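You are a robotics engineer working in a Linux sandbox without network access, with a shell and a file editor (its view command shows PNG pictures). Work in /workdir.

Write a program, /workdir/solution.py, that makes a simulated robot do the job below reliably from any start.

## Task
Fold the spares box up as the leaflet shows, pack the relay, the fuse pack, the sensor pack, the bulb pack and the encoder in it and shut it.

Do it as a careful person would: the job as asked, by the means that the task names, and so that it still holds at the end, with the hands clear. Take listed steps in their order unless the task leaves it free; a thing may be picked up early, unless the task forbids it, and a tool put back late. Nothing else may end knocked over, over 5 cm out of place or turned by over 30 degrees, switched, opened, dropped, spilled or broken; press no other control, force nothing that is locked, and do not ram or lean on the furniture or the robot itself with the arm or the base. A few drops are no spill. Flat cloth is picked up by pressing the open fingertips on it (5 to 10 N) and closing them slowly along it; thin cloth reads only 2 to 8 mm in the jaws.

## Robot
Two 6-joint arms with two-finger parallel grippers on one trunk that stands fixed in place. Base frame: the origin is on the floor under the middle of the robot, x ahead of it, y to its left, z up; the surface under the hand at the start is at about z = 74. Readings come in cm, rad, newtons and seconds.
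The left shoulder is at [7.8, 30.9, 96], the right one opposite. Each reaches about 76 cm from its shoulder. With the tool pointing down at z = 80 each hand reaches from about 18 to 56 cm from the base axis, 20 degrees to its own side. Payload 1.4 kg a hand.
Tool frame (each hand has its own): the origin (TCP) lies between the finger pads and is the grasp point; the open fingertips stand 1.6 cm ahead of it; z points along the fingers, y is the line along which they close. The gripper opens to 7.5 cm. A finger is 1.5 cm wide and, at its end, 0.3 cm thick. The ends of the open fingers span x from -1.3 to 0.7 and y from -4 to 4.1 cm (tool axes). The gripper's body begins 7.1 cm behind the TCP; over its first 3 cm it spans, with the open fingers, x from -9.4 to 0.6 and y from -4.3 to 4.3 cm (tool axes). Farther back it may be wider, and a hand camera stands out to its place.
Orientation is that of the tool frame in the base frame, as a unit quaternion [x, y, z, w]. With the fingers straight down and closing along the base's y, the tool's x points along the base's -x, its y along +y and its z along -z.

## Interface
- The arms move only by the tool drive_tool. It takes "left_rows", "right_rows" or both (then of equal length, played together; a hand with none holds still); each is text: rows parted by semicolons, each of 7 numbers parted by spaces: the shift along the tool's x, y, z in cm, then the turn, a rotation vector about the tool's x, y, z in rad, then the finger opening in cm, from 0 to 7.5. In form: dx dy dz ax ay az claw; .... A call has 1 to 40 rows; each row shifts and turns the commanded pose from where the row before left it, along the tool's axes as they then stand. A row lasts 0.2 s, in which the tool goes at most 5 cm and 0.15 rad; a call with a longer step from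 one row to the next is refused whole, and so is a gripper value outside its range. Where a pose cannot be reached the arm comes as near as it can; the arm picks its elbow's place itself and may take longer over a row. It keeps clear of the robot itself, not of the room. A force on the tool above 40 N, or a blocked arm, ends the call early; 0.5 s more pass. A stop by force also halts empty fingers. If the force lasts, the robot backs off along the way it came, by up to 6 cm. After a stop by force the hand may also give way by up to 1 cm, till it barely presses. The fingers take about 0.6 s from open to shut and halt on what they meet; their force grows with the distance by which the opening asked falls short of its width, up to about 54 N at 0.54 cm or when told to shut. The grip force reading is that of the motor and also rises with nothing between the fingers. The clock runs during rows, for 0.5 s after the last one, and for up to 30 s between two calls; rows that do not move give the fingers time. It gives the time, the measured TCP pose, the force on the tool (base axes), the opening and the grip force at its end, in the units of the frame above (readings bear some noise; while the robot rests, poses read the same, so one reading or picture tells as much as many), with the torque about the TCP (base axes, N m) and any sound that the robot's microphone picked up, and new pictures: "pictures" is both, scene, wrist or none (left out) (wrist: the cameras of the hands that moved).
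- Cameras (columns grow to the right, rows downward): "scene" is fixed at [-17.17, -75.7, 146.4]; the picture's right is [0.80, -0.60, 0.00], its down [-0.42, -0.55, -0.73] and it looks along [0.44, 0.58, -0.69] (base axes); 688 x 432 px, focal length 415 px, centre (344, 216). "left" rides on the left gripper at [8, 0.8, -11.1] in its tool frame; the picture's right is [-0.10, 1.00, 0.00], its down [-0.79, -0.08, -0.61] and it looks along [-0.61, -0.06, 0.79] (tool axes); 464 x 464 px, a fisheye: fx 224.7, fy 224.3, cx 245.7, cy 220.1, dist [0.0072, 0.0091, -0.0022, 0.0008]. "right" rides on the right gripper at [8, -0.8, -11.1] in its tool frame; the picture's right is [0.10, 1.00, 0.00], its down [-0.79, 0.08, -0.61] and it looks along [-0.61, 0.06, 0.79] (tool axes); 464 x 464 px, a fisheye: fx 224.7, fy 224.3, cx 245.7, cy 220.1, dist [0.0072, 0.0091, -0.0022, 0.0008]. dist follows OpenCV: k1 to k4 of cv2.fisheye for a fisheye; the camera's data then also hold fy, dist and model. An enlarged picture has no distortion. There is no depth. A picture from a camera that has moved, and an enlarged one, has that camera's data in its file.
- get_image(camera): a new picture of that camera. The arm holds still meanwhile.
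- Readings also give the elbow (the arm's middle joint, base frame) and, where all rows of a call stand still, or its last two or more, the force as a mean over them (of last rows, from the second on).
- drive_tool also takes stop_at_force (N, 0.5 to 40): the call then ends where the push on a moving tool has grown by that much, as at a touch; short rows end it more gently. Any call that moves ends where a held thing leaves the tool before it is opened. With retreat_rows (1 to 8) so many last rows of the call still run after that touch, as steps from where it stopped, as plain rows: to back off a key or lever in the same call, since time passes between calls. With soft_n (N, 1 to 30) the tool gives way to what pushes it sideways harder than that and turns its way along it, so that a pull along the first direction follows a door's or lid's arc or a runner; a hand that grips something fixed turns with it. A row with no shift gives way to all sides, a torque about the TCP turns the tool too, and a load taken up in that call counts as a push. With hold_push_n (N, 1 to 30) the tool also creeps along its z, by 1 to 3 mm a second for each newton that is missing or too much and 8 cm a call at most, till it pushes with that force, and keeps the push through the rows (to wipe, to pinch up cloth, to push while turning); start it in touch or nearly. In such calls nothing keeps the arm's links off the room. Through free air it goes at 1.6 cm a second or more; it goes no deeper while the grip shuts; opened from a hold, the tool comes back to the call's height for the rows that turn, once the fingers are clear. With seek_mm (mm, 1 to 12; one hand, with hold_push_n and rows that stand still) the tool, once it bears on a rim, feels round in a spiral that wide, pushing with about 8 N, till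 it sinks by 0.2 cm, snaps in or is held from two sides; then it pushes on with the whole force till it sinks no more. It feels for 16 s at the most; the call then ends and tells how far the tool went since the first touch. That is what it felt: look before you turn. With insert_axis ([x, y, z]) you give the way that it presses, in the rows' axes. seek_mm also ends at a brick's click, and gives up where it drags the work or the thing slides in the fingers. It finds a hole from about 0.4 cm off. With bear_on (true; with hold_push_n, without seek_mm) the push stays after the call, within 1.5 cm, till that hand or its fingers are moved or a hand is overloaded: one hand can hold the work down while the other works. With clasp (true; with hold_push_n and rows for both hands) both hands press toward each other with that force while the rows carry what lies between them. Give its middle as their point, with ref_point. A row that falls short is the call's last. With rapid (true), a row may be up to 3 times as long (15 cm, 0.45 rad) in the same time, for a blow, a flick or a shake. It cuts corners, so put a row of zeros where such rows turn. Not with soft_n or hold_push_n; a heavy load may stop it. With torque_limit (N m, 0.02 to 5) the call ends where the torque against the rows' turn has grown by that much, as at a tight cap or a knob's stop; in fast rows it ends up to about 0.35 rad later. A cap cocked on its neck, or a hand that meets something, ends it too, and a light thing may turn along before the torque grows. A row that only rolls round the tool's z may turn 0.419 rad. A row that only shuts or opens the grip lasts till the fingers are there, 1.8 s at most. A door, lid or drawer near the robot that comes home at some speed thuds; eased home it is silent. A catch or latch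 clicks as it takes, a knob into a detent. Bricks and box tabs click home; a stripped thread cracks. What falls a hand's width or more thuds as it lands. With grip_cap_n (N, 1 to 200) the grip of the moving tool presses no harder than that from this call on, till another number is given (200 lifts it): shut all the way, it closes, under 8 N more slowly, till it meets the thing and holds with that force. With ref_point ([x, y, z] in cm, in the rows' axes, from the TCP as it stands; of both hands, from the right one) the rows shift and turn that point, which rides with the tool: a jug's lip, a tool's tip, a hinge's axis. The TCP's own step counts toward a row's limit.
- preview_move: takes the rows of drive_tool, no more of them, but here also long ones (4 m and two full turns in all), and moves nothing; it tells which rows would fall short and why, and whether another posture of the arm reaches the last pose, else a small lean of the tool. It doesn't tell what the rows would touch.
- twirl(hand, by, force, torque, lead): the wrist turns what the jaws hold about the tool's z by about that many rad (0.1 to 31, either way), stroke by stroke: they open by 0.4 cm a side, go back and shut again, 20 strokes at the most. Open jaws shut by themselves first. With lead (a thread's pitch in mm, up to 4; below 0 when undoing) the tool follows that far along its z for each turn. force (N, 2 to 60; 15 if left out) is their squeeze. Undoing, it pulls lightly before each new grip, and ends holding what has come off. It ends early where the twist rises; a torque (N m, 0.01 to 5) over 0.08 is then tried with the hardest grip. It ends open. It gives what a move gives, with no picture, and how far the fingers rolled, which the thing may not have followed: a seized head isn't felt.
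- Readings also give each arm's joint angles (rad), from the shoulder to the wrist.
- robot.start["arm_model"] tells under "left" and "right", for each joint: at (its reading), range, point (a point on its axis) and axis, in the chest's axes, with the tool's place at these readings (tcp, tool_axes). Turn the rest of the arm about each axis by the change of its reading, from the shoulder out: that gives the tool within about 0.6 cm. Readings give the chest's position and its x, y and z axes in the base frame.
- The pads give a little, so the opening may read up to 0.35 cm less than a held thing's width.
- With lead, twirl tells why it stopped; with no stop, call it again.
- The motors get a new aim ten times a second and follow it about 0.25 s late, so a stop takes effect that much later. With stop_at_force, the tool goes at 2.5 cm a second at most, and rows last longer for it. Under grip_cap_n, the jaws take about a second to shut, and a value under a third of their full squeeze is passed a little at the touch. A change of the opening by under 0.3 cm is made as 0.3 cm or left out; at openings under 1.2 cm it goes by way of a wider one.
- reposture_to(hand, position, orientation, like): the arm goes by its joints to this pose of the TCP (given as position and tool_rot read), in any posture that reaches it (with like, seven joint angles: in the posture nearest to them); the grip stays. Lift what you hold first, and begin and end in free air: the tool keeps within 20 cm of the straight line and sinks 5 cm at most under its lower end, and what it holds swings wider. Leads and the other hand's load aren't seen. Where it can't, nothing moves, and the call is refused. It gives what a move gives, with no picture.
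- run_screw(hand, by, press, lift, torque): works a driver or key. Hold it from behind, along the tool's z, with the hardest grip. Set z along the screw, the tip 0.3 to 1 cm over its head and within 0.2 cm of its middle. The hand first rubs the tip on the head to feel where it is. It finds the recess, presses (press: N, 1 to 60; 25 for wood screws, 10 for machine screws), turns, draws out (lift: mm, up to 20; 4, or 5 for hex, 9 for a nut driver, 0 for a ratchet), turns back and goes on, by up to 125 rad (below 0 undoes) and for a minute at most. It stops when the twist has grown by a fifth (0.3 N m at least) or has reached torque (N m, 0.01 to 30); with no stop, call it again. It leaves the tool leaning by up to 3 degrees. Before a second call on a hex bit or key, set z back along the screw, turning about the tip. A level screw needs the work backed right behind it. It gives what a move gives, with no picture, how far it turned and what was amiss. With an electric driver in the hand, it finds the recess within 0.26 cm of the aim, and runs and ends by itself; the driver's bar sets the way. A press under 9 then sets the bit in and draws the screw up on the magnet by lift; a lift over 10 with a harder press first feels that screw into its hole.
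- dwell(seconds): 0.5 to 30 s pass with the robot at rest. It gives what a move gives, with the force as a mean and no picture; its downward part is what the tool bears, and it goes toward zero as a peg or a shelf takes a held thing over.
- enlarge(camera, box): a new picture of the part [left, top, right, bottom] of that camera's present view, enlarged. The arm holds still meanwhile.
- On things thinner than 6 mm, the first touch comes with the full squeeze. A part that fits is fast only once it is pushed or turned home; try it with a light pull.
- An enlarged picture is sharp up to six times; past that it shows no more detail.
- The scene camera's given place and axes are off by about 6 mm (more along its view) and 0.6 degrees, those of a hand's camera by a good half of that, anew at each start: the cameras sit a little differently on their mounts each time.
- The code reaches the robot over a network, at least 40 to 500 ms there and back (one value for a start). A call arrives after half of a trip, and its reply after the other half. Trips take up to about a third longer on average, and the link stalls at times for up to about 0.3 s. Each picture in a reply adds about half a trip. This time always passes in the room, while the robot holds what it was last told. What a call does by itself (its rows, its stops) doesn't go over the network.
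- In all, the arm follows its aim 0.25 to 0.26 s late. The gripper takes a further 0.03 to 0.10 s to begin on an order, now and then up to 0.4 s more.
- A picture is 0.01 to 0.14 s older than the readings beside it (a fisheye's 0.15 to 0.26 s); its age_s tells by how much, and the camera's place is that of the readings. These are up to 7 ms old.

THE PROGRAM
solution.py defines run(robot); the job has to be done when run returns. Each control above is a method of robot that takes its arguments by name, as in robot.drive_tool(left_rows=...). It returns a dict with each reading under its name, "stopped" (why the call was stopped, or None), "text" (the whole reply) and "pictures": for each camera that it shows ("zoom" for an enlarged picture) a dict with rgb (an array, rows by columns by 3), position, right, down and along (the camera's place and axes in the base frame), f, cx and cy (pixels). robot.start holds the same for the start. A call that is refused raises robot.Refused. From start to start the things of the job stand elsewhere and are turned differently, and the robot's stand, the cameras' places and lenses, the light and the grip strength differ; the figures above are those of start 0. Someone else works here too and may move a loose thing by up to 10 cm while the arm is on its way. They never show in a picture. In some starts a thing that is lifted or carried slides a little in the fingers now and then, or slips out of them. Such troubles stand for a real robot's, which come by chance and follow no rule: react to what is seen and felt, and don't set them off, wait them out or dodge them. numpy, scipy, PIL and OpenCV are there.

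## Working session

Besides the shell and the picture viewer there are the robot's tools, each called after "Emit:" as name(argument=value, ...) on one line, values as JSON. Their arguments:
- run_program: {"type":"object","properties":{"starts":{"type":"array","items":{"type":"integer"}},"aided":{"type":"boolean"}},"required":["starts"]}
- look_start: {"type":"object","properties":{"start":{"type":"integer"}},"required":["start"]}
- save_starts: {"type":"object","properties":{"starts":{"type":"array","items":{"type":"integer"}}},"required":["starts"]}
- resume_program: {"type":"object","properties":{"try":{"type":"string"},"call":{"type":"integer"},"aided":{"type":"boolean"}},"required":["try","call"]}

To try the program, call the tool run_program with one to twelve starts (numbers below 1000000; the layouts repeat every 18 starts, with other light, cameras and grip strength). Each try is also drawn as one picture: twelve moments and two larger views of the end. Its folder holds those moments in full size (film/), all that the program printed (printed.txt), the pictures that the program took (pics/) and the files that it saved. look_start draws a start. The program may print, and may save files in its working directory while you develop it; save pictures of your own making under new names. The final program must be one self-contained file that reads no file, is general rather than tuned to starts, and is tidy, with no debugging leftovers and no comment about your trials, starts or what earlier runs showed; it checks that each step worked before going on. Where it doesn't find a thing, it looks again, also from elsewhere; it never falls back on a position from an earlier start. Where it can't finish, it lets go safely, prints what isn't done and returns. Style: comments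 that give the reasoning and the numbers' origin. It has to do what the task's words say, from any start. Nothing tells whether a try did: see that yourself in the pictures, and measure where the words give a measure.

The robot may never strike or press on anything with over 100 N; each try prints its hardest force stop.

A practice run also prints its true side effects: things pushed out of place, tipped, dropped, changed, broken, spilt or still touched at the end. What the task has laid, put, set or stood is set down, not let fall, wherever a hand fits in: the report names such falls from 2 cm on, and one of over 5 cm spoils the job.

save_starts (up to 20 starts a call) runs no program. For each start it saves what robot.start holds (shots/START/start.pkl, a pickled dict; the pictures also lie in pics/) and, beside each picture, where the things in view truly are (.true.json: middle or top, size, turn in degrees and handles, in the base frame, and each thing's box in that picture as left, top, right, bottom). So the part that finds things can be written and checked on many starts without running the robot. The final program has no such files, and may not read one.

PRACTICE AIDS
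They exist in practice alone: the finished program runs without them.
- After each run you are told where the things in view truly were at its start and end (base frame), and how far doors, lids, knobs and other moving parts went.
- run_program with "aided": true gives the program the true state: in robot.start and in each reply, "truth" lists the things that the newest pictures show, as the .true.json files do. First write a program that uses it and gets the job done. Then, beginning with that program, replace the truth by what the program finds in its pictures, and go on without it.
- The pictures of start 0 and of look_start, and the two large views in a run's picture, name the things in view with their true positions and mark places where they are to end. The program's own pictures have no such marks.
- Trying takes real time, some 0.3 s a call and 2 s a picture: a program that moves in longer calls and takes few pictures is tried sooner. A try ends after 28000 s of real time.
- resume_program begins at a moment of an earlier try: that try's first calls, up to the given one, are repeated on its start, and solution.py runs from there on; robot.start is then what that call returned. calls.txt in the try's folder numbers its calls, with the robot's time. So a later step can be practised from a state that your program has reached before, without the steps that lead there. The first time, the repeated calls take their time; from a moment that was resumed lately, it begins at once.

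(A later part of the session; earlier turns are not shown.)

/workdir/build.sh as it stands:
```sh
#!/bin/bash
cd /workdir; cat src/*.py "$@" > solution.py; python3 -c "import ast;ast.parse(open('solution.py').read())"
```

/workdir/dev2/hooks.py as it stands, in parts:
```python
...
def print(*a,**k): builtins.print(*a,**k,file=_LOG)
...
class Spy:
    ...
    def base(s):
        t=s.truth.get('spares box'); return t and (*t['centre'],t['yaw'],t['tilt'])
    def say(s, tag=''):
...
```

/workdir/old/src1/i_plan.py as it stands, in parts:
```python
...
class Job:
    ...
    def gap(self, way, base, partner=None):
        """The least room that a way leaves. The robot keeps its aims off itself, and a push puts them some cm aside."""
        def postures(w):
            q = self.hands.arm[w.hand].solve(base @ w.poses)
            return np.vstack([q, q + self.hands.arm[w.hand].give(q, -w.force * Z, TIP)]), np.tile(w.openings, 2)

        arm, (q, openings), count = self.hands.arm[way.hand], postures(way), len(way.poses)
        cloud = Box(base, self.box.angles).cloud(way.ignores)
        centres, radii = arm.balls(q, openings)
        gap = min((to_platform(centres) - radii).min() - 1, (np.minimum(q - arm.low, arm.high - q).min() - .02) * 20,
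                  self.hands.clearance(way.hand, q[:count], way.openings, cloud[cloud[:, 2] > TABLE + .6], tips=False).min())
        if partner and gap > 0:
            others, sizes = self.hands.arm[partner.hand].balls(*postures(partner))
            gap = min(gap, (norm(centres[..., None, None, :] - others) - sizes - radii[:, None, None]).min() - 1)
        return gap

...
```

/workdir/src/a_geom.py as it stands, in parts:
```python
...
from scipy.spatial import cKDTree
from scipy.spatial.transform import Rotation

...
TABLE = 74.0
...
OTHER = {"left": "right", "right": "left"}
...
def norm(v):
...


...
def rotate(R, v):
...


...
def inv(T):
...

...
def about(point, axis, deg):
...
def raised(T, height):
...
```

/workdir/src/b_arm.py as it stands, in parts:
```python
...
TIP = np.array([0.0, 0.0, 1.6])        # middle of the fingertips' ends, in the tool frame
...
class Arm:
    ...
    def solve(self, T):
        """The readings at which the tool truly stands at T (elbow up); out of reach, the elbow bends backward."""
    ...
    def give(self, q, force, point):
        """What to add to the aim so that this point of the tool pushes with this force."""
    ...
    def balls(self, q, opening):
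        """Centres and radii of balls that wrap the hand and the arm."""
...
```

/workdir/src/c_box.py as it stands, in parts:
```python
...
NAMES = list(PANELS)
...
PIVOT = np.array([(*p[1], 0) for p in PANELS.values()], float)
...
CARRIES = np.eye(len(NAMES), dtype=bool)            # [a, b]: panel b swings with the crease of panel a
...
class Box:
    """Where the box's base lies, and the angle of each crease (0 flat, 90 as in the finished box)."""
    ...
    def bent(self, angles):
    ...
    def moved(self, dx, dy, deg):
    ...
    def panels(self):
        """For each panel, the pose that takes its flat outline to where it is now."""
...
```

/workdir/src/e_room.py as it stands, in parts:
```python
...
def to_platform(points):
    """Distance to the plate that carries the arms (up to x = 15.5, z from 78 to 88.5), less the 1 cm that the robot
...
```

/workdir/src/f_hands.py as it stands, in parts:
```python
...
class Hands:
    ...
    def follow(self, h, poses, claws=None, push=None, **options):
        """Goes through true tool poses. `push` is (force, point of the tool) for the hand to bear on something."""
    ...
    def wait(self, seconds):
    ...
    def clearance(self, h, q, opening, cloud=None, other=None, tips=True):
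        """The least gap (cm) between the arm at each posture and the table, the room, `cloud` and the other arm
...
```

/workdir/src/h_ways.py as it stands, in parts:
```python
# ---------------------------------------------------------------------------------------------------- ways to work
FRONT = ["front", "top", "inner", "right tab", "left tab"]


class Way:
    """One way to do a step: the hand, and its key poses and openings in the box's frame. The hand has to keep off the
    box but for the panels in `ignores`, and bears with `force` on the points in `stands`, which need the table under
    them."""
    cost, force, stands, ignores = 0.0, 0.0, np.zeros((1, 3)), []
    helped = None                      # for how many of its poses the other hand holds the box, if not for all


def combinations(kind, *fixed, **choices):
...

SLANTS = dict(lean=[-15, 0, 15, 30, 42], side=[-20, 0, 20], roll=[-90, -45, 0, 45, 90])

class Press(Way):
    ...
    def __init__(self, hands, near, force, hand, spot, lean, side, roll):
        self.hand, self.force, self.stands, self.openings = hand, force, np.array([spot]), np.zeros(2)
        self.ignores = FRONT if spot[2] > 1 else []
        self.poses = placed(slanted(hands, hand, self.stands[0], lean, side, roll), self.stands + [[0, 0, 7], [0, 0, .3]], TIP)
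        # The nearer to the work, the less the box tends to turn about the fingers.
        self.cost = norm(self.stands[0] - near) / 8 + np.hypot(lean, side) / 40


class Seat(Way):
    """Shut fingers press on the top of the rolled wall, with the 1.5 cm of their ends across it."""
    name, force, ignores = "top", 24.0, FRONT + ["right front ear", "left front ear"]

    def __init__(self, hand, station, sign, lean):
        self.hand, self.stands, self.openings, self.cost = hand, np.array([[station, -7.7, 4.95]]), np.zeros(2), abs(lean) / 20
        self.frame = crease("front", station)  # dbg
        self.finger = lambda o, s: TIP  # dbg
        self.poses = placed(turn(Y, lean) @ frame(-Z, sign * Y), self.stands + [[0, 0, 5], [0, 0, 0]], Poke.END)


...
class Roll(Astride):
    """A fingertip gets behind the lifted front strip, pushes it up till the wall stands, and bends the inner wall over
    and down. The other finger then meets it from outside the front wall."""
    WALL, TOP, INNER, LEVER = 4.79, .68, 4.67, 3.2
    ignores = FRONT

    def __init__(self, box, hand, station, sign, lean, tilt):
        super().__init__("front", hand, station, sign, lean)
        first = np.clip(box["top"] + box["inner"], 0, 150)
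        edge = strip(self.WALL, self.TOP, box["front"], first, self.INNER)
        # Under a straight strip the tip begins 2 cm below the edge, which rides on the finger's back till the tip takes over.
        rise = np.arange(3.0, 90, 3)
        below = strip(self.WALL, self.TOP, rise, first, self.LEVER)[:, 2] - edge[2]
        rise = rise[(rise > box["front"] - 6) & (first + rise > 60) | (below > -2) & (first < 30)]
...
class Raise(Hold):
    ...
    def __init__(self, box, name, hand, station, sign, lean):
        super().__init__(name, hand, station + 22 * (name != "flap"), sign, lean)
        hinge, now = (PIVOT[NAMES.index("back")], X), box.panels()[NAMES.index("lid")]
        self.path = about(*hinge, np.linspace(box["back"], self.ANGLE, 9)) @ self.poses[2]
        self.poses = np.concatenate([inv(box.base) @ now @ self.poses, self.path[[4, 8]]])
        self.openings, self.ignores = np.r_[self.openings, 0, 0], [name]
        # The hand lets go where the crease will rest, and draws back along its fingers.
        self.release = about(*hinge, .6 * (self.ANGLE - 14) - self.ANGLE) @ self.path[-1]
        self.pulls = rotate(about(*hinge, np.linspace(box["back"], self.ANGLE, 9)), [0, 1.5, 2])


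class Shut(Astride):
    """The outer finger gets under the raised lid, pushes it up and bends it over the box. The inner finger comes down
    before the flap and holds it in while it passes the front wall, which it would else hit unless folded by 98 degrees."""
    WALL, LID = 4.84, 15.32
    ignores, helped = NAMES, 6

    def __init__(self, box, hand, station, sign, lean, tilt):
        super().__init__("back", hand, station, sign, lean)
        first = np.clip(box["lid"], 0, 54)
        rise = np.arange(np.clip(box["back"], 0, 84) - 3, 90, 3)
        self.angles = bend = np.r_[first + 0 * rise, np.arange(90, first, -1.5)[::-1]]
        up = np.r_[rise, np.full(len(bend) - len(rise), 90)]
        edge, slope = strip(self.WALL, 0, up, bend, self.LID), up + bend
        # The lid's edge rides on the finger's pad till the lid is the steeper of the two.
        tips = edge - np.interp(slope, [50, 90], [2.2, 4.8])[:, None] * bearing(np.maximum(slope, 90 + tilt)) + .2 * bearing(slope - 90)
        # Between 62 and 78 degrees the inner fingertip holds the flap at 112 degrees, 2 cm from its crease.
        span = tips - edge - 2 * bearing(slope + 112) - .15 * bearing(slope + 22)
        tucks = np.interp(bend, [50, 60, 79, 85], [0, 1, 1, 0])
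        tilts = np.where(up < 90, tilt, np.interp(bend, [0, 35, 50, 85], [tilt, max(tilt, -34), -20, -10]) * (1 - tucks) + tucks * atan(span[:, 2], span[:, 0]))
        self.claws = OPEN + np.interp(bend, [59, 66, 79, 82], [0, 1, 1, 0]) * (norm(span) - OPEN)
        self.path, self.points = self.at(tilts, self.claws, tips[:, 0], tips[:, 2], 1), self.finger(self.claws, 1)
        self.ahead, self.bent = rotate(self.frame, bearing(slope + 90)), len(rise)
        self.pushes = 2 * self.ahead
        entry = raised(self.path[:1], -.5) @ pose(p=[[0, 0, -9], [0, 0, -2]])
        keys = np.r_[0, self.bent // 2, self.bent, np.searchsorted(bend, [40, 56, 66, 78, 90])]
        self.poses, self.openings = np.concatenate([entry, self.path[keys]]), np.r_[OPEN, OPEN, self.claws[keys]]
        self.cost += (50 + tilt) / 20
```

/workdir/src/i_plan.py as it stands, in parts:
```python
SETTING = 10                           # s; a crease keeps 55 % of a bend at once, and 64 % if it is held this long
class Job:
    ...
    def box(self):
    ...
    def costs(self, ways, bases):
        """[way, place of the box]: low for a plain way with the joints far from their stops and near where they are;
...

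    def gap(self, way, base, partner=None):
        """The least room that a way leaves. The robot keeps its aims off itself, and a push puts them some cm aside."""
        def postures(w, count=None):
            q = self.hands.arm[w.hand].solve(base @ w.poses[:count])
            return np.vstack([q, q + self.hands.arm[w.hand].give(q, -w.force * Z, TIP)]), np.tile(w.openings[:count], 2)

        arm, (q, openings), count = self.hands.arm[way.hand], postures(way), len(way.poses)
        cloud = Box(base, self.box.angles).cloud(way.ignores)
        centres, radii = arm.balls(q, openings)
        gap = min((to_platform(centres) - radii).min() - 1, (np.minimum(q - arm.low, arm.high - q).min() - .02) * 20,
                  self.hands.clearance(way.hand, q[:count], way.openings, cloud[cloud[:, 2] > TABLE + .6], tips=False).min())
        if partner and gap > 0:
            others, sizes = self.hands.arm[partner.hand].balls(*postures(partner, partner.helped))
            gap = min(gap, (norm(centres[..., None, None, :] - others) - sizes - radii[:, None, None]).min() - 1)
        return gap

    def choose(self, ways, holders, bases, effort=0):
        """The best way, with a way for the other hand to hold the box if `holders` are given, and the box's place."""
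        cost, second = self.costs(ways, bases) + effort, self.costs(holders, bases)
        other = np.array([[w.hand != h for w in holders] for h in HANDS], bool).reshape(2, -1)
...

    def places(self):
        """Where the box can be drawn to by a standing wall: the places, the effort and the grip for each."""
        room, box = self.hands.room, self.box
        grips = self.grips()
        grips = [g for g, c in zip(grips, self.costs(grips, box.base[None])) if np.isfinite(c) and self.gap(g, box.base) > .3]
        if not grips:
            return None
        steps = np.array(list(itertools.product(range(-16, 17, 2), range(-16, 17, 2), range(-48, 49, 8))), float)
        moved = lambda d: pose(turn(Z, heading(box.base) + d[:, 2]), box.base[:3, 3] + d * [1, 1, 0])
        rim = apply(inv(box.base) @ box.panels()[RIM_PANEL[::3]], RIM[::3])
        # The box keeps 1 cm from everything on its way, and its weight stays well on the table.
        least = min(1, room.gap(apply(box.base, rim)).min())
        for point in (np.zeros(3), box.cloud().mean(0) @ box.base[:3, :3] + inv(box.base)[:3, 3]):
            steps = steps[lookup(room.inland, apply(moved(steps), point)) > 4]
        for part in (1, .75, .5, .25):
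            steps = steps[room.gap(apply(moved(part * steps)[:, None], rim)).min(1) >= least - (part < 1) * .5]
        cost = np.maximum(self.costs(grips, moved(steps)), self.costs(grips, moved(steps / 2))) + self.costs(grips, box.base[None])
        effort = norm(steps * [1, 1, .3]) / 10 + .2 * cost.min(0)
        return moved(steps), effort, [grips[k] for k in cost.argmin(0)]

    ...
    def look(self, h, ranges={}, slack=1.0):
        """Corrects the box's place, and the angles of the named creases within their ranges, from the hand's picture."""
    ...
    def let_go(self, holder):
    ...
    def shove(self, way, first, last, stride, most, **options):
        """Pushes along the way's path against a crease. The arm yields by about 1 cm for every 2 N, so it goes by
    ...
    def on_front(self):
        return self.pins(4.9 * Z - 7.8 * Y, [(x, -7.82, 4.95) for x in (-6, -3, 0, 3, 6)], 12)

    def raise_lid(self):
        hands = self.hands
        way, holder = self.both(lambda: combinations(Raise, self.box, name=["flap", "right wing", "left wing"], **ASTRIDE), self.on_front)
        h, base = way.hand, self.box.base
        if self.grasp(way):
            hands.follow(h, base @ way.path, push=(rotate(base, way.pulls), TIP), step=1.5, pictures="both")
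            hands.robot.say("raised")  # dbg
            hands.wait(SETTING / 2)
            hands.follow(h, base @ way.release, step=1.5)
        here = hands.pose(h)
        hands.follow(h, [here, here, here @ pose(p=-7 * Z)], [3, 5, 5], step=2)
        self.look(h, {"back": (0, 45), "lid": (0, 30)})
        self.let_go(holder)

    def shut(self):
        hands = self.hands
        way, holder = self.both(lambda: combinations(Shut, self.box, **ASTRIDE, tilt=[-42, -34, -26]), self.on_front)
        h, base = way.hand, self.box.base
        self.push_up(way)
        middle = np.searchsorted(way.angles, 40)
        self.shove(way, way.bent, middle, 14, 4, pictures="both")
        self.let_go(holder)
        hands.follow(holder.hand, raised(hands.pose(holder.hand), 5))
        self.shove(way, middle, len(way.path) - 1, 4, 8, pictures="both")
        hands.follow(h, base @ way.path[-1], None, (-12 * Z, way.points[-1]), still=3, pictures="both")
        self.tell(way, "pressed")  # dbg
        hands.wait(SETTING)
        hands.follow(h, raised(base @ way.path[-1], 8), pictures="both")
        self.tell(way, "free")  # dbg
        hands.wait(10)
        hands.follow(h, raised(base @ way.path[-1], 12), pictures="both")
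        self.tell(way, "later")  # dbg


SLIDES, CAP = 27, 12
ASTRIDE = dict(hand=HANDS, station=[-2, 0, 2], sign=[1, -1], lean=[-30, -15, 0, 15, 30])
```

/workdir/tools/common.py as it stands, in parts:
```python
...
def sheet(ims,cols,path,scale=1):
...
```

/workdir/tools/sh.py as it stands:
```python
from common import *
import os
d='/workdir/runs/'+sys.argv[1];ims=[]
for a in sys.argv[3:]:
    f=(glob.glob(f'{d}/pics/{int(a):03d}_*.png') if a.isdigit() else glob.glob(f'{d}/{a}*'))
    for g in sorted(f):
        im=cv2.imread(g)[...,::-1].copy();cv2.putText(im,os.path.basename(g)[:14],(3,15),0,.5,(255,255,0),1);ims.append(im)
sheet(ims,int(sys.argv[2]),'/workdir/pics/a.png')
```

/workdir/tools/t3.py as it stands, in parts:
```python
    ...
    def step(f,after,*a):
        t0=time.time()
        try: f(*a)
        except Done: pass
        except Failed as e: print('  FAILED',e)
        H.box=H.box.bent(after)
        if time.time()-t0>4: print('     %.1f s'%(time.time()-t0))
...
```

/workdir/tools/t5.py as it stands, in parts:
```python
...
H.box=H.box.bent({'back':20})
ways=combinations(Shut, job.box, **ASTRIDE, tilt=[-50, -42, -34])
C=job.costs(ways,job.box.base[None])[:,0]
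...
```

View /workdir/pics/a.png

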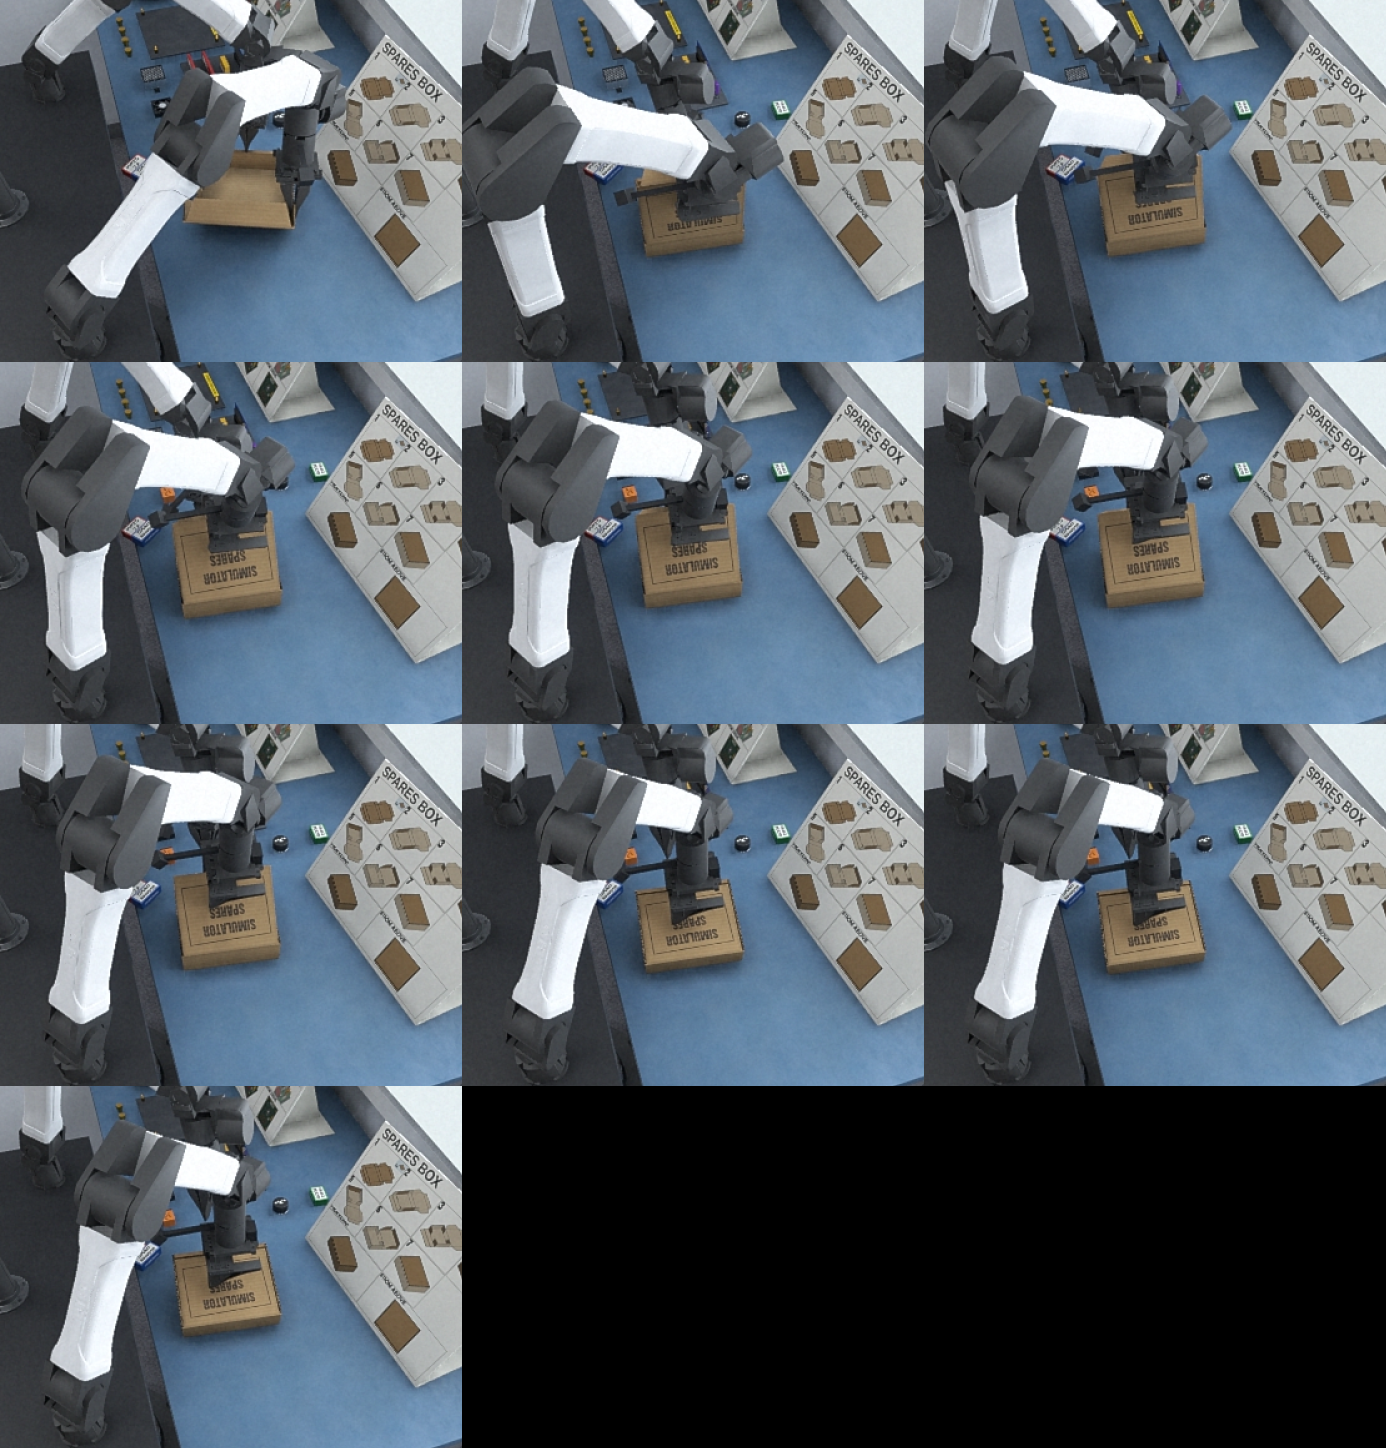

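```bash
cd /workdir/tools; python3 sh.py 042_start17 3 >/dev/null 2>&1; python3 - <<'E'
from common import *
d='/workdir/runs/042_start17/pics/'
sheet([cv2.imread(d+f'{n}_right.png')[...,::-1] for n in (529,531,534,535,536,537)],3,'/workdir/pics/a.png')
E
grep "T\[47" ../runs/042_start17/log.txt | sed 's/.*T\[/T[/' | cut -c1-70
```

```text
T[471 1074s]  (35.6, -5.8, 74.2, 173.0, 1) top=90 flap=85 front=89 inn
T[472 1076s]  (35.6, -5.8, 74.3, 173.0, 1) top=90 flap=85 front=90 inn
T[473 1078s]  (35.6, -5.8, 74.3, 173.0, 1) top=90 flap=85 front=89 inn
T[476 1082s]  (36.2, -3.4, 74.1, 171.0, 0) flap=85 lid=37 Rwing=86 top
T[477 1083s]  (36.2, -3.4, 74.1, 171.0, 0) flap=86 lid=44 Rwing=88 top
T[479 1087s]  (36.0, -4.1, 75.7, 172.0, 11) lid=92 flap=98 top=90 inne
```

View /workdir/pics/a.png

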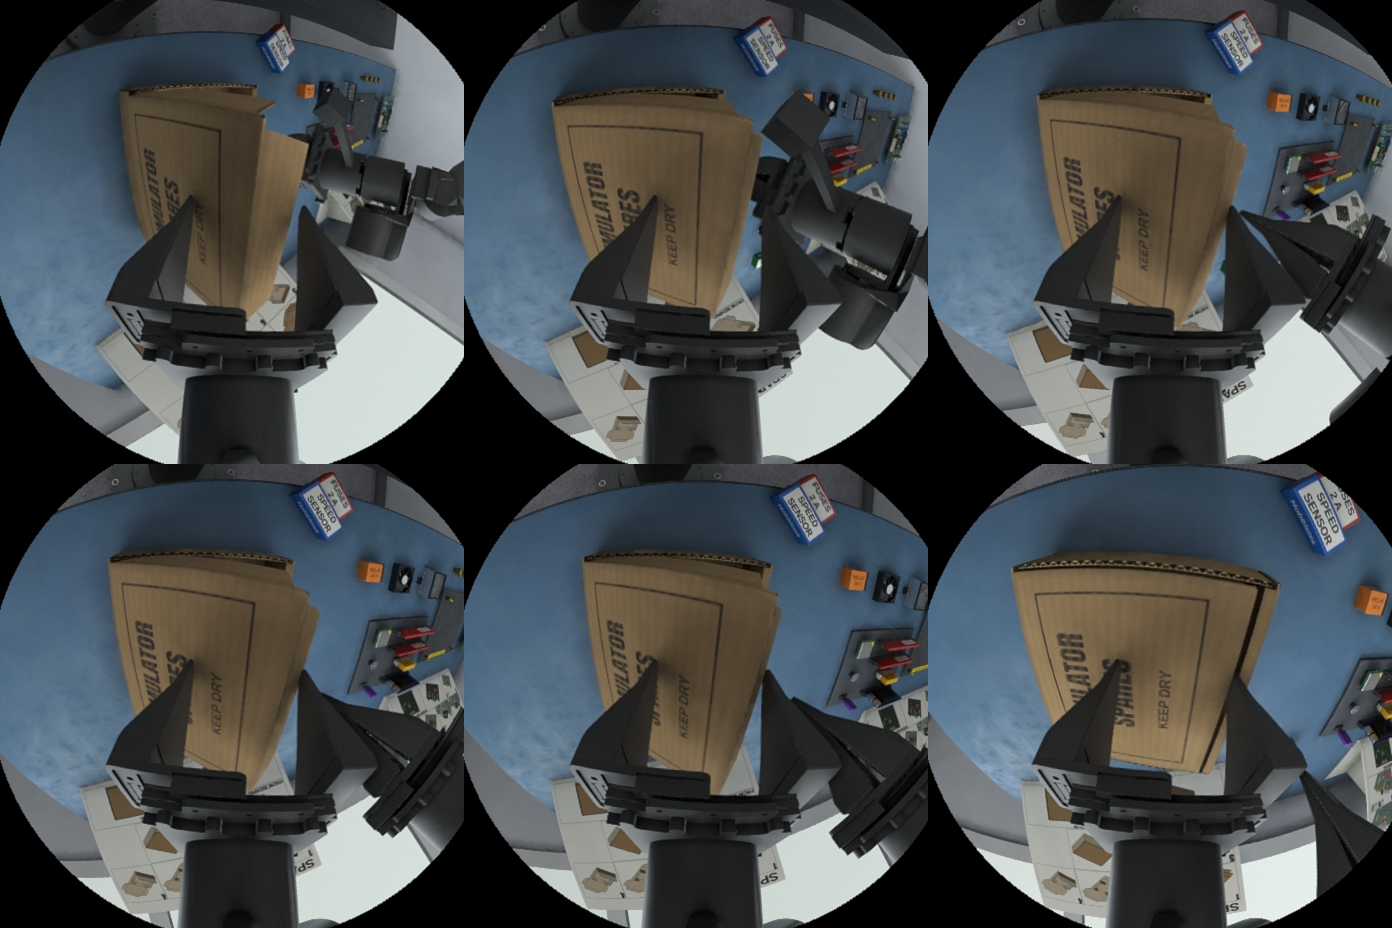

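```bash
cd /workdir; python3 - <<'E'
p='src/h_ways.py';s=open(p).read()
s=s.replace("""    helped = None                      # for how many of its poses the other hand holds the box, if not for all""","""    sweeps = []                        # angles that the creases pass, at which the box must not meet the hand that holds it""")
s=s.replace("""    ignores, helped = NAMES, 6
""","""    ignores, sweeps = NAMES, [{"back": 90, "lid": lid} for lid in (30, 45, 55, 65)]
""")
s=s.replace("""LEVER = 4.79, .68, 4.67, 3.2
    ignores = FRONT
""","""LEVER = 4.79, .68, 4.67, 3.2
    ignores, sweeps = FRONT, [{"front": 90, "top": half, "inner": half} for half in (15, 30, 45, 60)]
""")
a=s.index("        hinge, now = (PIVOT");b=s.index("class Shut(")
s=s[:a]+'''        swing = lambda deg: about(PIVOT[NAMES.index("back")], X, deg)
        self.angles = np.arange(self.ANGLE, box["back"], -1.5)[::-1]
        self.path, self.claws, self.points = swing(self.angles) @ self.poses[2], 0 * self.angles, np.tile(TIP, (len(self.angles), 1))
        # A slight pull along the lid keeps its own crease straight.
        self.ahead, self.pushes = rotate(swing(self.angles), Z), rotate(swing(self.angles), [0, 2, 3])
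        self.rest = swing(.6 * (self.ANGLE - 14)) @ self.poses[2]
        self.poses = np.concatenate([inv(box.base) @ box.panels()[NAMES.index("lid")] @ self.poses, self.path[[len(self.path) // 2, -1]]])
        self.openings = np.r_[self.openings, 0, 0]


'''+s[b:]
open(p,'w').write(s)
p='src/i_plan.py';s=open(p).read()
s=s.replace('''        def postures(w, count=None):
            q = self.hands.arm[w.hand].solve(base @ w.poses[:count])
            return np.vstack([q, q + self.hands.arm[w.hand].give(q, -w.force * Z, TIP)]), np.tile(w.openings[:count], 2)
''','''        def postures(w):
            q = self.hands.arm[w.hand].solve(base @ w.poses)
            return np.vstack([q, q + self.hands.arm[w.hand].give(q, -w.force * Z, TIP)]), np.tile(w.openings, 2)
''').replace("balls(*postures(partner, partner.helped))","balls(*postures(partner))")
s=s.replace('''            gap = min(gap, (norm(centres[..., None, None, :] - others) - sizes - radii[:, None, None]).min() - 1)
''','''            gap = min(gap, (norm(centres[..., None, None, :] - others) - sizes - radii[:, None, None]).min() - 1)
            for angles in partner.sweeps * int(gap > 0):
                moving = CARRIES[NAMES.index(partner.name)]
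                cloud = Box(base, self.box.angles).bent(angles).cloud([n for n, moves in zip(NAMES, moving) if not moves])
                gap = min(gap, (norm(centres[count - 1, :, None] - cloud) - radii[:, None]).min() + .5)
''')
s=s.replace('''            hands.follow(h, base @ way.path, push=(rotate(base, way.pulls), TIP), step=1.5, pictures="both")
            hands.robot.say("raised")  # dbg
            hands.wait(SETTING / 2)
            hands.follow(h, base @ way.release, step=1.5)
''','''            self.shove(way, 0, len(way.path) - 1, 12, 8, pictures="both")
            hands.wait(SETTING / 2)
            hands.follow(h, base @ way.rest, step=1.5)
''')
s=s.replace('''self.look(h, {"back": (0, 45), "lid": (0, 30)})''','''self.look(h, {"back": (0, 45)})''')
a=s.index("        middle = np.searchsorted");b=s.index("        hands.follow(h, base @ way.path[-1], None, (-12")
s=s[:a]+'''        middle = np.searchsorted(way.angles, 54)
        self.shove(way, way.bent, middle, 12, 4, pictures="both")
        self.shove(way, middle, len(way.path) - 1, 4, 8, pictures="both")
'''+s[b:]
s=s.replace('''        self.tell(way, "later")  # dbg
''','''        self.tell(way, "later")  # dbg
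        self.let_go(holder)
        hands.wait(20)
        hands.follow(h, raised(base @ way.path[-1], 13), pictures="both")
        self.tell(way, "alone")  # dbg
''')
s=s.replace("combinations(Shut, self.box, **ASTRIDE, tilt=[-42, -34, -26])","combinations(Shut, self.box, **dict(ASTRIDE, station=[-4, 0, 4]), tilt=[-42, -34, -26])")
s=s.replace("for x in (-6, -3, 0, 3, 6)], 12)","for x in (-7.5, -4, 0, 4, 7.5)], 12)")
open(p,'w').write(s)
E
./build.sh dev2/hooks.py dev2/x2.py; cd tools; python3 - <<'E'
s=open('t5.py').read()
s=s[:s.index("ways=comb")]+"t0=time.time()\ntry: job.shut()\nexcept Done: pass\nprint(time.time()-t0)\n"
open('t5.py','w').write(s)
E
python3 t5.py
```

```text
Traceback (most recent call last):
  File "/workdir/tools/t5.py", line 12, in <module>
    try: job.shut()
         ~~~~~~~~^^
  File "<string>", line 1420, in shut
  File "<string>", line 1212, in both
Failed: no way to get both hands to the back
```

```bash
cd /workdir/tools; python3 - <<'E'
s=open('t5.py').read()
s=s[:s.index("t0=time")]+'''
H.box=H.box.moved(-6,-4,14);base=H.box.base
ways=combinations(Shut, job.box, **dict(ASTRIDE, station=[-4, 0, 4]), tilt=[-42, -34, -26])
C=job.costs(ways,base[None])[:,0]
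hs=job.on_front();D=job.costs(hs,base[None])[:,0]
hs=[h for h,d in zip(hs,D) if np.isfinite(d) and h.hand=='left'];print(len(hs))
n=0
for k in np.argsort(C)[:40]:
    w=ways[k];g=job.gap(w,base)
    if g<.3 or not np.isfinite(C[k]): continue
    sw=w.sweeps;w.sweeps=[]
    G=np.array([job.gap(h,base,w) for h in hs]);w.sweeps=sw;b=np.argsort(-G)[:3]
    print(w.hand,w.station,w.sign,w.lean,'%.1f'%C[k],'%.1f'%g,[(hs[i].stands[0][0],hs[i].poses[1][:3,2].round(1).tolist(),round(G[i],1),round(job.gap(hs[i],base,w),1)) for i in b])
    n+=1
    if n>7: break
'''
open('t5.py','w').write(s)
E
python3 t5.py | sed 's/np.float64//g'
```

```text
321
right 0 -1 0 1.3 2.0 [((4.0), [-0.2, 0.2, -1.0], (-0.0), (-0.0)), ((4.0), [-0.2, -0.3, -0.9], (-0.0), (-0.0)), ((-7.5), [0.2, 0.3, -0.9], (-0.1), (-0.1))]
right -4 -1 15 1.5 2.3 [((4.0), [-0.2, 0.2, -1.0], (-0.0), (-0.0)), ((4.0), [-0.2, -0.3, -0.9], (-0.0), (-0.0)), ((-7.5), [0.2, 0.3, -0.9], (-0.1), (-0.1))]
right 0 -1 0 1.6 2.3 [((4.0), [-0.2, 0.2, -1.0], (-0.0), (-0.0)), ((4.0), [-0.2, -0.3, -0.9], (-0.0), (-0.0)), ((-7.5), [0.2, 0.3, -0.9], (-0.1), (-0.1))]
right -4 -1 15 1.8 2.6 [((4.0), [-0.2, 0.2, -1.0], (-0.0), (-0.0)), ((4.0), [-0.2, -0.3, -0.9], (-0.0), (-0.0)), ((-7.5), [0.2, 0.3, -0.9], (-0.1), (-0.1))]
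right -4 -1 0 2.0 1.8 [((4.0), [-0.2, 0.2, -1.0], (-0.0), (-0.0)), ((4.0), [-0.2, -0.3, -0.9], (-0.0), (-0.0)), ((-7.5), [0.2, 0.3, -0.9], (-0.1), (-0.1))]
right 0 -1 0 2.0 2.6 [((4.0), [-0.2, 0.2, -1.0], (-0.0), (-0.0)), ((4.0), [-0.2, -0.3, -0.9], (-0.0), (-0.0)), ((-7.5), [0.2, 0.3, -0.9], (-0.1), (-0.1))]
right -4 -1 15 2.2 2.8 [((4.0), [-0.2, 0.2, -1.0], (-0.0), (-0.0)), ((4.0), [-0.2, -0.3, -0.9], (-0.0), (-0.0)), ((-7.5), [0.2, 0.3, -0.9], (-0.1), (-0.1))]
right -4 -1 0 2.3 1.8 [((4.0), [-0.2, 0.2, -1.0], (-0.0), (-0.0)), ((4.0), [-0.2, -0.3, -0.9], (-0.0), (-0.0)), ((-7.5), [0.2, 0.3, -0.9], (-0.1), (-0.1))]
```

```bash
cd /workdir; python3 - <<'E'
p='src/h_ways.py';s=open(p).read()
s=s.replace('''"right tab", "left tab"]
''','''"right tab", "left tab"]
ROLLED = FRONT + ["right front ear", "left front ear"]
''').replace("self.ignores = FRONT if spot[2] > 1 else []","self.ignores = ROLLED if spot[2] > 1 else []").replace('''24.0, FRONT + ["right front ear", "left front ear"]''','24.0, ROLLED')
open(p,'w').write(s)
E
./build.sh dev2/hooks.py dev2/x2.py; cd tools; python3 t5.py | sed 's/np.float64//g'
```

```text
321
right 0 -1 0 1.3 2.0 [((4.0), [-0.2, 0.2, -1.0], (-0.0), (-0.0)), ((4.0), [-0.2, -0.3, -0.9], (-0.0), (-0.0)), ((-7.5), [0.2, 0.3, -0.9], (-0.1), (-0.1))]
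right -4 -1 15 1.5 2.3 [((4.0), [-0.2, 0.2, -1.0], (-0.0), (-0.0)), ((4.0), [-0.2, -0.3, -0.9], (-0.0), (-0.0)), ((-7.5), [0.2, 0.3, -0.9], (-0.1), (-0.1))]
right 0 -1 0 1.6 2.3 [((4.0), [-0.2, 0.2, -1.0], (-0.0), (-0.0)), ((4.0), [-0.2, -0.3, -0.9], (-0.0), (-0.0)), ((-7.5), [0.2, 0.3, -0.9], (-0.1), (-0.1))]
right -4 -1 15 1.8 2.6 [((4.0), [-0.2, 0.2, -1.0], (-0.0), (-0.0)), ((4.0), [-0.2, -0.3, -0.9], (-0.0), (-0.0)), ((-7.5), [0.2, 0.3, -0.9], (-0.1), (-0.1))]
right -4 -1 0 2.0 1.8 [((4.0), [-0.2, 0.2, -1.0], (-0.0), (-0.0)), ((4.0), [-0.2, -0.3, -0.9], (-0.0), (-0.0)), ((-7.5), [0.2, 0.3, -0.9], (-0.1), (-0.1))]
right 0 -1 0 2.0 2.6 [((4.0), [-0.2, 0.2, -1.0], (-0.0), (-0.0)), ((4.0), [-0.2, -0.3, -0.9], (-0.0), (-0.0)), ((-7.5), [0.2, 0.3, -0.9], (-0.1), (-0.1))]
right -4 -1 15 2.2 2.8 [((4.0), [-0.2, 0.2, -1.0], (-0.0), (-0.0)), ((4.0), [-0.2, -0.3, -0.9], (-0.0), (-0.0)), ((-7.5), [0.2, 0.3, -0.9], (-0.1), (-0.1))]
right -4 -1 0 2.3 1.8 [((4.0), [-0.2, 0.2, -1.0], (-0.0), (-0.0)), ((4.0), [-0.2, -0.3, -0.9], (-0.0), (-0.0)), ((-7.5), [0.2, 0.3, -0.9], (-0.1), (-0.1))]
```

```bash
cd /workdir/tools; python3 - <<'E'
s=open('t5.py').read()
s=s[:s.index("n=0\n")]+'''
hs=[h for h in hs if job.gap(h,base)>.3];print(len(hs))
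def balls(w,f=1):
    a=H.arm[w.hand];q=a.solve(base@w.poses);return a.balls(q+f*a.give(q,-w.force*Z,TIP),w.openings)
HB=[balls(h,0) for h in hs];HB2=[balls(h,1) for h in hs];n=0
for k in np.argsort(C)[:60]:
    w=ways[k];g=job.gap(w,base)
    if g<.3 or not np.isfinite(C[k]): continue
    c,r=balls(w);res=[]
    for (c2,r2),(c3,_) in zip(HB,HB2):
        d=norm(c[:,:,None]-c2[1])-r[:,None]-r2;d3=norm(c[:,:,None]-c3[1])-r[:,None]-r2
        res.append((d.min(),d3.min(),np.unravel_index(d.argmin(),d.shape)))
    i=np.argmax([min(x[:2]) for x in res])
    print(w.hand,w.station,w.sign,w.lean,'%.1f'%C[k],hs[i].stands[0][0],hs[i].poses[1][:3,2],hs[i].poses[1][:3,0],'%.1f %.1f'%res[i][:2],[int(v) for v in res[i][2]])
    n+=1
    if n>11: break
'''
open('t5.py','w').write(s)
E
python3 t5.py | sed 's/np.float64//g'
```

```text
321
236
right 0 -1 0 1.3 7.5 [ 0.03  0.42 -0.91] [0.63 0.69 0.34] -0.6 1.1 [8, 21, 21]
right -4 -1 15 1.5 4.0 [-0.21  0.54 -0.81] [0.59 0.73 0.34] 0.4 1.1 [8, 20, 21]
right 0 -1 0 1.6 7.5 [ 0.03  0.42 -0.91] [0.63 0.69 0.34] -0.6 1.1 [8, 21, 21]
right -4 -1 15 1.8 4.0 [-0.21  0.54 -0.81] [0.59 0.73 0.34] 0.4 1.1 [8, 20, 21]
right -4 -1 0 2.0 4.0 [-0.21  0.54 -0.81] [0.59 0.73 0.34] 2.5 4.8 [8, 20, 21]
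right 0 -1 0 2.0 7.5 [ 0.03  0.42 -0.91] [0.63 0.69 0.34] -0.6 1.1 [8, 21, 21]
right -4 -1 15 2.2 4.0 [-0.21  0.54 -0.81] [0.59 0.73 0.34] 0.4 1.1 [8, 20, 21]
right -4 -1 0 2.3 4.0 [-0.21  0.54 -0.81] [0.59 0.73 0.34] 2.5 4.8 [8, 20, 21]
right -4 -1 0 2.7 4.0 [-0.21  0.54 -0.81] [0.59 0.73 0.34] 2.5 4.8 [8, 20, 21]
right 4 -1 -15 2.8 -4.0 [-0.43  0.57 -0.7 ] [0.5  0.8  0.34] -0.2 0.9 [6, 4, 21]
right 4 -1 -15 3.2 -4.0 [-0.43  0.57 -0.7 ] [0.5  0.8  0.34] -0.2 0.9 [6, 4, 21]
right 4 -1 -15 3.5 -4.0 [-0.43  0.57 -0.7 ] [0.5  0.8  0.34] -0.2 0.9 [6, 4, 21]
```

```bash
cd /workdir; python3 - <<'E'
p='src/i_plan.py';s=open(p).read()
a=s.index("    def gap(self");b=s.index("    def places(self")
s=s[:a]+'''    def postures(self, way, base):
        """The way's postures and openings, and its aims too: the robot keeps those off itself, and a push puts them
        some cm aside."""
        arm = self.hands.arm[way.hand]
        q = arm.solve(base @ way.poses)
        return np.vstack([q, q + arm.give(q, -way.force * Z, TIP)]), np.tile(way.openings, 2)

    def gap(self, way, base):
        """The least room that a way leaves to the room, the box and the joints' stops."""
        arm, (q, openings) = self.hands.arm[way.hand], self.postures(way, base)
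        cloud = Box(base, self.box.angles).cloud(way.ignores)
        centres, radii = arm.balls(q, openings)
        return min((to_platform(centres) - radii).min() - 1, (np.minimum(q - arm.low, arm.high - q).min() - .02) * 20,
                   self.hands.clearance(way.hand, q[:len(q) // 2], way.openings, cloud[cloud[:, 2] > TABLE + .6], tips=False).min())

    def mate(self, way, holders, costs, base):
        """The cheapest holder that keeps 1.5 cm from the working arm, and off the panels that it moves. Holders that
        don't fit at this place at all get an infinite cost."""
        arm, fit = self.hands.arm[OTHER[way.hand]], [k for k in np.argsort(costs) if costs[k] < np.inf and holders[k].hand != way.hand]
        centres, radii = self.hands.arm[way.hand].balls(*self.postures(way, base))
        centres, radii = centres.reshape(-1, 3), np.tile(radii + 1.5, len(centres))
        gap = lambda c, r, centres, radii: (cdist(c.reshape(-1, 3), centres) - radii).min(1).reshape(c.shape[:-1]) - r
        still = [n for n, moves in zip(NAMES, CARRIES[NAMES.index(way.name)]) if not moves]
        swept = np.vstack([Box(base, self.box.angles).bent(angles).cloud(still) for angles in way.sweeps] + [np.zeros(3)])
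        for first in range(0, len(fit), 100):
            some = np.array(fit[first:first + 100])
            c, r = arm.balls(arm.solve(base @ np.array([holders[k].poses[-1] for k in some])), 0)
            free = gap(c, r, centres, radii).min(1) > 0
            for k in some[free][gap(c[free], r, swept, 0).min(1) > 0][:12]:
                if self.gap(holders[k], base) < .3:
                    costs[k] = np.inf
                elif gap(*arm.balls(*self.postures(holders[k], base)), centres, radii).min() > 0:
                    return holders[k]
        return None

    def choose(self, ways, holders, bases, effort=0):
        """The best way, with a way for the other hand to hold the box if `holders` are given, and the box's place."""
        cost, second = self.costs(ways, bases) + effort, self.costs(holders, bases)
        for row, way in zip(cost, ways if holders else []):
            row += second[[w.hand != way.hand for w in holders]].min(0, initial=np.inf)
        budget = 2000
        while budget > 0 and np.isfinite(cost).any():
            w, b = np.unravel_index(cost.argmin(), cost.shape)
            cost[w, b], budget = np.inf, budget - 1
            cost[w] += .05                 # so that one hopeless way, or place, doesn't use up all the tries
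            cost[:, b] += .02
            if self.gap(ways[w], bases[b]) > .3:
                holder = holders and self.mate(ways[w], holders, second[:, b], bases[b])
                if holder or not holders:
                    return ways[w], holder, bases[b]
                budget -= 20
                cost[w] += .15
        return None

'''+s[b:]
open(p,'w').write(s)
p='src/a_geom.py';s=open(p).read()
s=s.replace("from scipy.spatial.transform","from scipy.spatial.distance import cdist\nfrom scipy.spatial.transform")
open(p,'w').write(s)
p='src/h_ways.py';s=open(p).read()
s=s.replace("side=[-20, 0, 20]","side=[-32, -16, 0, 16, 32]")
open(p,'w').write(s)
E
./build.sh dev2/hooks.py dev2/x2.py; cd tools;  python3 - <<'E'
s=open('t5.py').read()
s=s[:s.index("H.box=H.box.moved")]+"t0=time.time()\ntry: job.shut()\nexcept Done: pass\nprint(time.time()-t0)\n"
open('t5.py','w').write(s)
E
python3 t5.py
```

```text
  draw right side right 3 1 0 [0. 0.] 24
Shut back right cost 1.4 holder [-7.5  -7.82  4.95] 1.3
15.19659972190857
```

Emit:
resume_program(try="041_start17", call=421, aided=true)

```text
start 17: the program ran to its end; ended at 1187 s after 110 calls; force stops 1, the hardest at 40 N; side effects: spares front is still touched; spares lid is still touched; spares flap is still touched; picture: runs/043_start17/film.png
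truly, at the start (base frame, cm): spares box middle [39.9, -12.5, 74.1], turned 154.0 degrees; relay middle [29.3, 21.8, 75.1], turned 90.0 degrees; spares box inside top [39.8, -12.7, 74.3], turned 154.0 degrees; fuse pack middle [22.9, 12.3, 74.9], turned 36.0 degrees; sensor pack middle [33.9, 12.2, 75.1], turned 84.0 degrees; bulb pack middle [66.1, 18.2, 75.0], turned -96.0 degrees; encoder middle [55.9, 17.6, 75.2], turned 4.0 degrees; spares box right side middle [29.0, -7.2, 74.1], turned to 0.0 degrees (shut 90.0, open 0.0); processor middle [41.1, 28.2, 76.0], turned -90.0 degrees; processor fan middle [30.1, 31.0, 74.7], turned -90.0 degrees; spares box right front ear middle [33.8, 2.4, 74.1], turned to -0.0 degrees (shut 90.0, open 0.0); spares box right back ear middle [24.4, -16.6, 74.1], turned to 0.0 degrees (shut 90.0, open 0.0); coin cell middle [47.1, 28.2, 76.0], turned -90.0 degrees; spares box front wall middle [44.5, -3.0, 74.1], turned to -0.0 degrees (shut 90.0, open 0.0); spares box back wall middle [35.2, -22.0, 74.1], turned to -0.0 degrees (shut 90.0, open 0.0); spares box wall top middle [45.7, -0.6, 74.1], turned to -0.0 degrees (shut 90.0, open 0.0)
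truly, at the end (base frame, cm): spares box middle [36.3, 3.3, 80.2], turned 160.0 degrees; relay middle [29.3, 21.8, 75.1], turned 90.0 degrees; fuse pack middle [20.0, 13.5, 74.9], turned 39.0 degrees; sensor pack middle [22.2, 11.4, 75.1], turned 39.0 degrees; bulb pack middle [66.1, 18.2, 75.0], turned -96.0 degrees; encoder middle [55.9, 17.6, 75.2], turned 4.0 degrees; spares box lid middle [34.2, -2.3, 91.5], turned to 23.4 degrees (shut 90.0, open 0.0); spares box lid flap middle [34.9, -0.1, 96.7], turned to 167.5 degrees (shut 90.0, open 0.0); spares box front wall middle [39.0, 10.7, 83.3], turned to 89.4 degrees (shut 90.0, open 0.0); spares box wall top middle [38.8, 10.2, 85.6], turned to 89.1 degrees (shut 90.0, open 0.0); spares box inner wall middle [38.8, 10.1, 83.2], turned to 90.1 degrees (shut 90.0, open 0.0); spares box right lid wing middle [26.1, 2.7, 91.1], turned to 86.3 degrees (shut 90.0, open 0.0); spares box left side middle [45.3, -0.2, 82.6], turned to 89.1 degrees (shut 90.0, open 0.0); spares box back wall middle [33.4, -4.5, 81.8], turned to 90.9 degrees (shut 90.0, open 0.0); spares box left lid wing middle [43.6, -3.8, 91.2], turned to 84.7 degrees (shut 90.0, open 0.0); spares box right side middle [27.2, 6.4, 82.5], turned to 90.4 degrees (shut 90.0, open 0.0)
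truly, parts that move: spares box right side turns from 90 (shut) to 0 (open) degrees: 0 at the start, 0 to 90.8 on the way, 90.4 at the end; spares box right front ear turns from 90 (shut) to 0 (open) degrees: -0 at the start, -0 to 89.7 on the way, 89.6 at the end; spares box right back ear turns from 90 (shut) to 0 (open) degrees: 0 at the start, 0 to 110.4 on the way, 100.1 at the end; spares box front wall turns from 90 (shut) to 0 (open) degrees: -0 at the start, -0 to 90.5 on the way, 89.4 at the end; spares box back wall turns from 90 (shut) to 0 (open) degrees: -0 at the start, -0 to 91.3 on the way, 90.9 at the end; spares box wall top turns from 90 (shut) to 0 (open) degrees: -0 at the start, -0 to 90.1 on the way, 89.1 at the end; spares box lid flap turns from 90 (shut) to 0 (open) degrees: 84.9 at the start, 84 to 167.5 on the way, 167.5 at the end; spares box lid turns from 90 (shut) to 0 (open) degrees: -0 at the start, -7.3 to 29.4 on the way, 23.4 at the end
```

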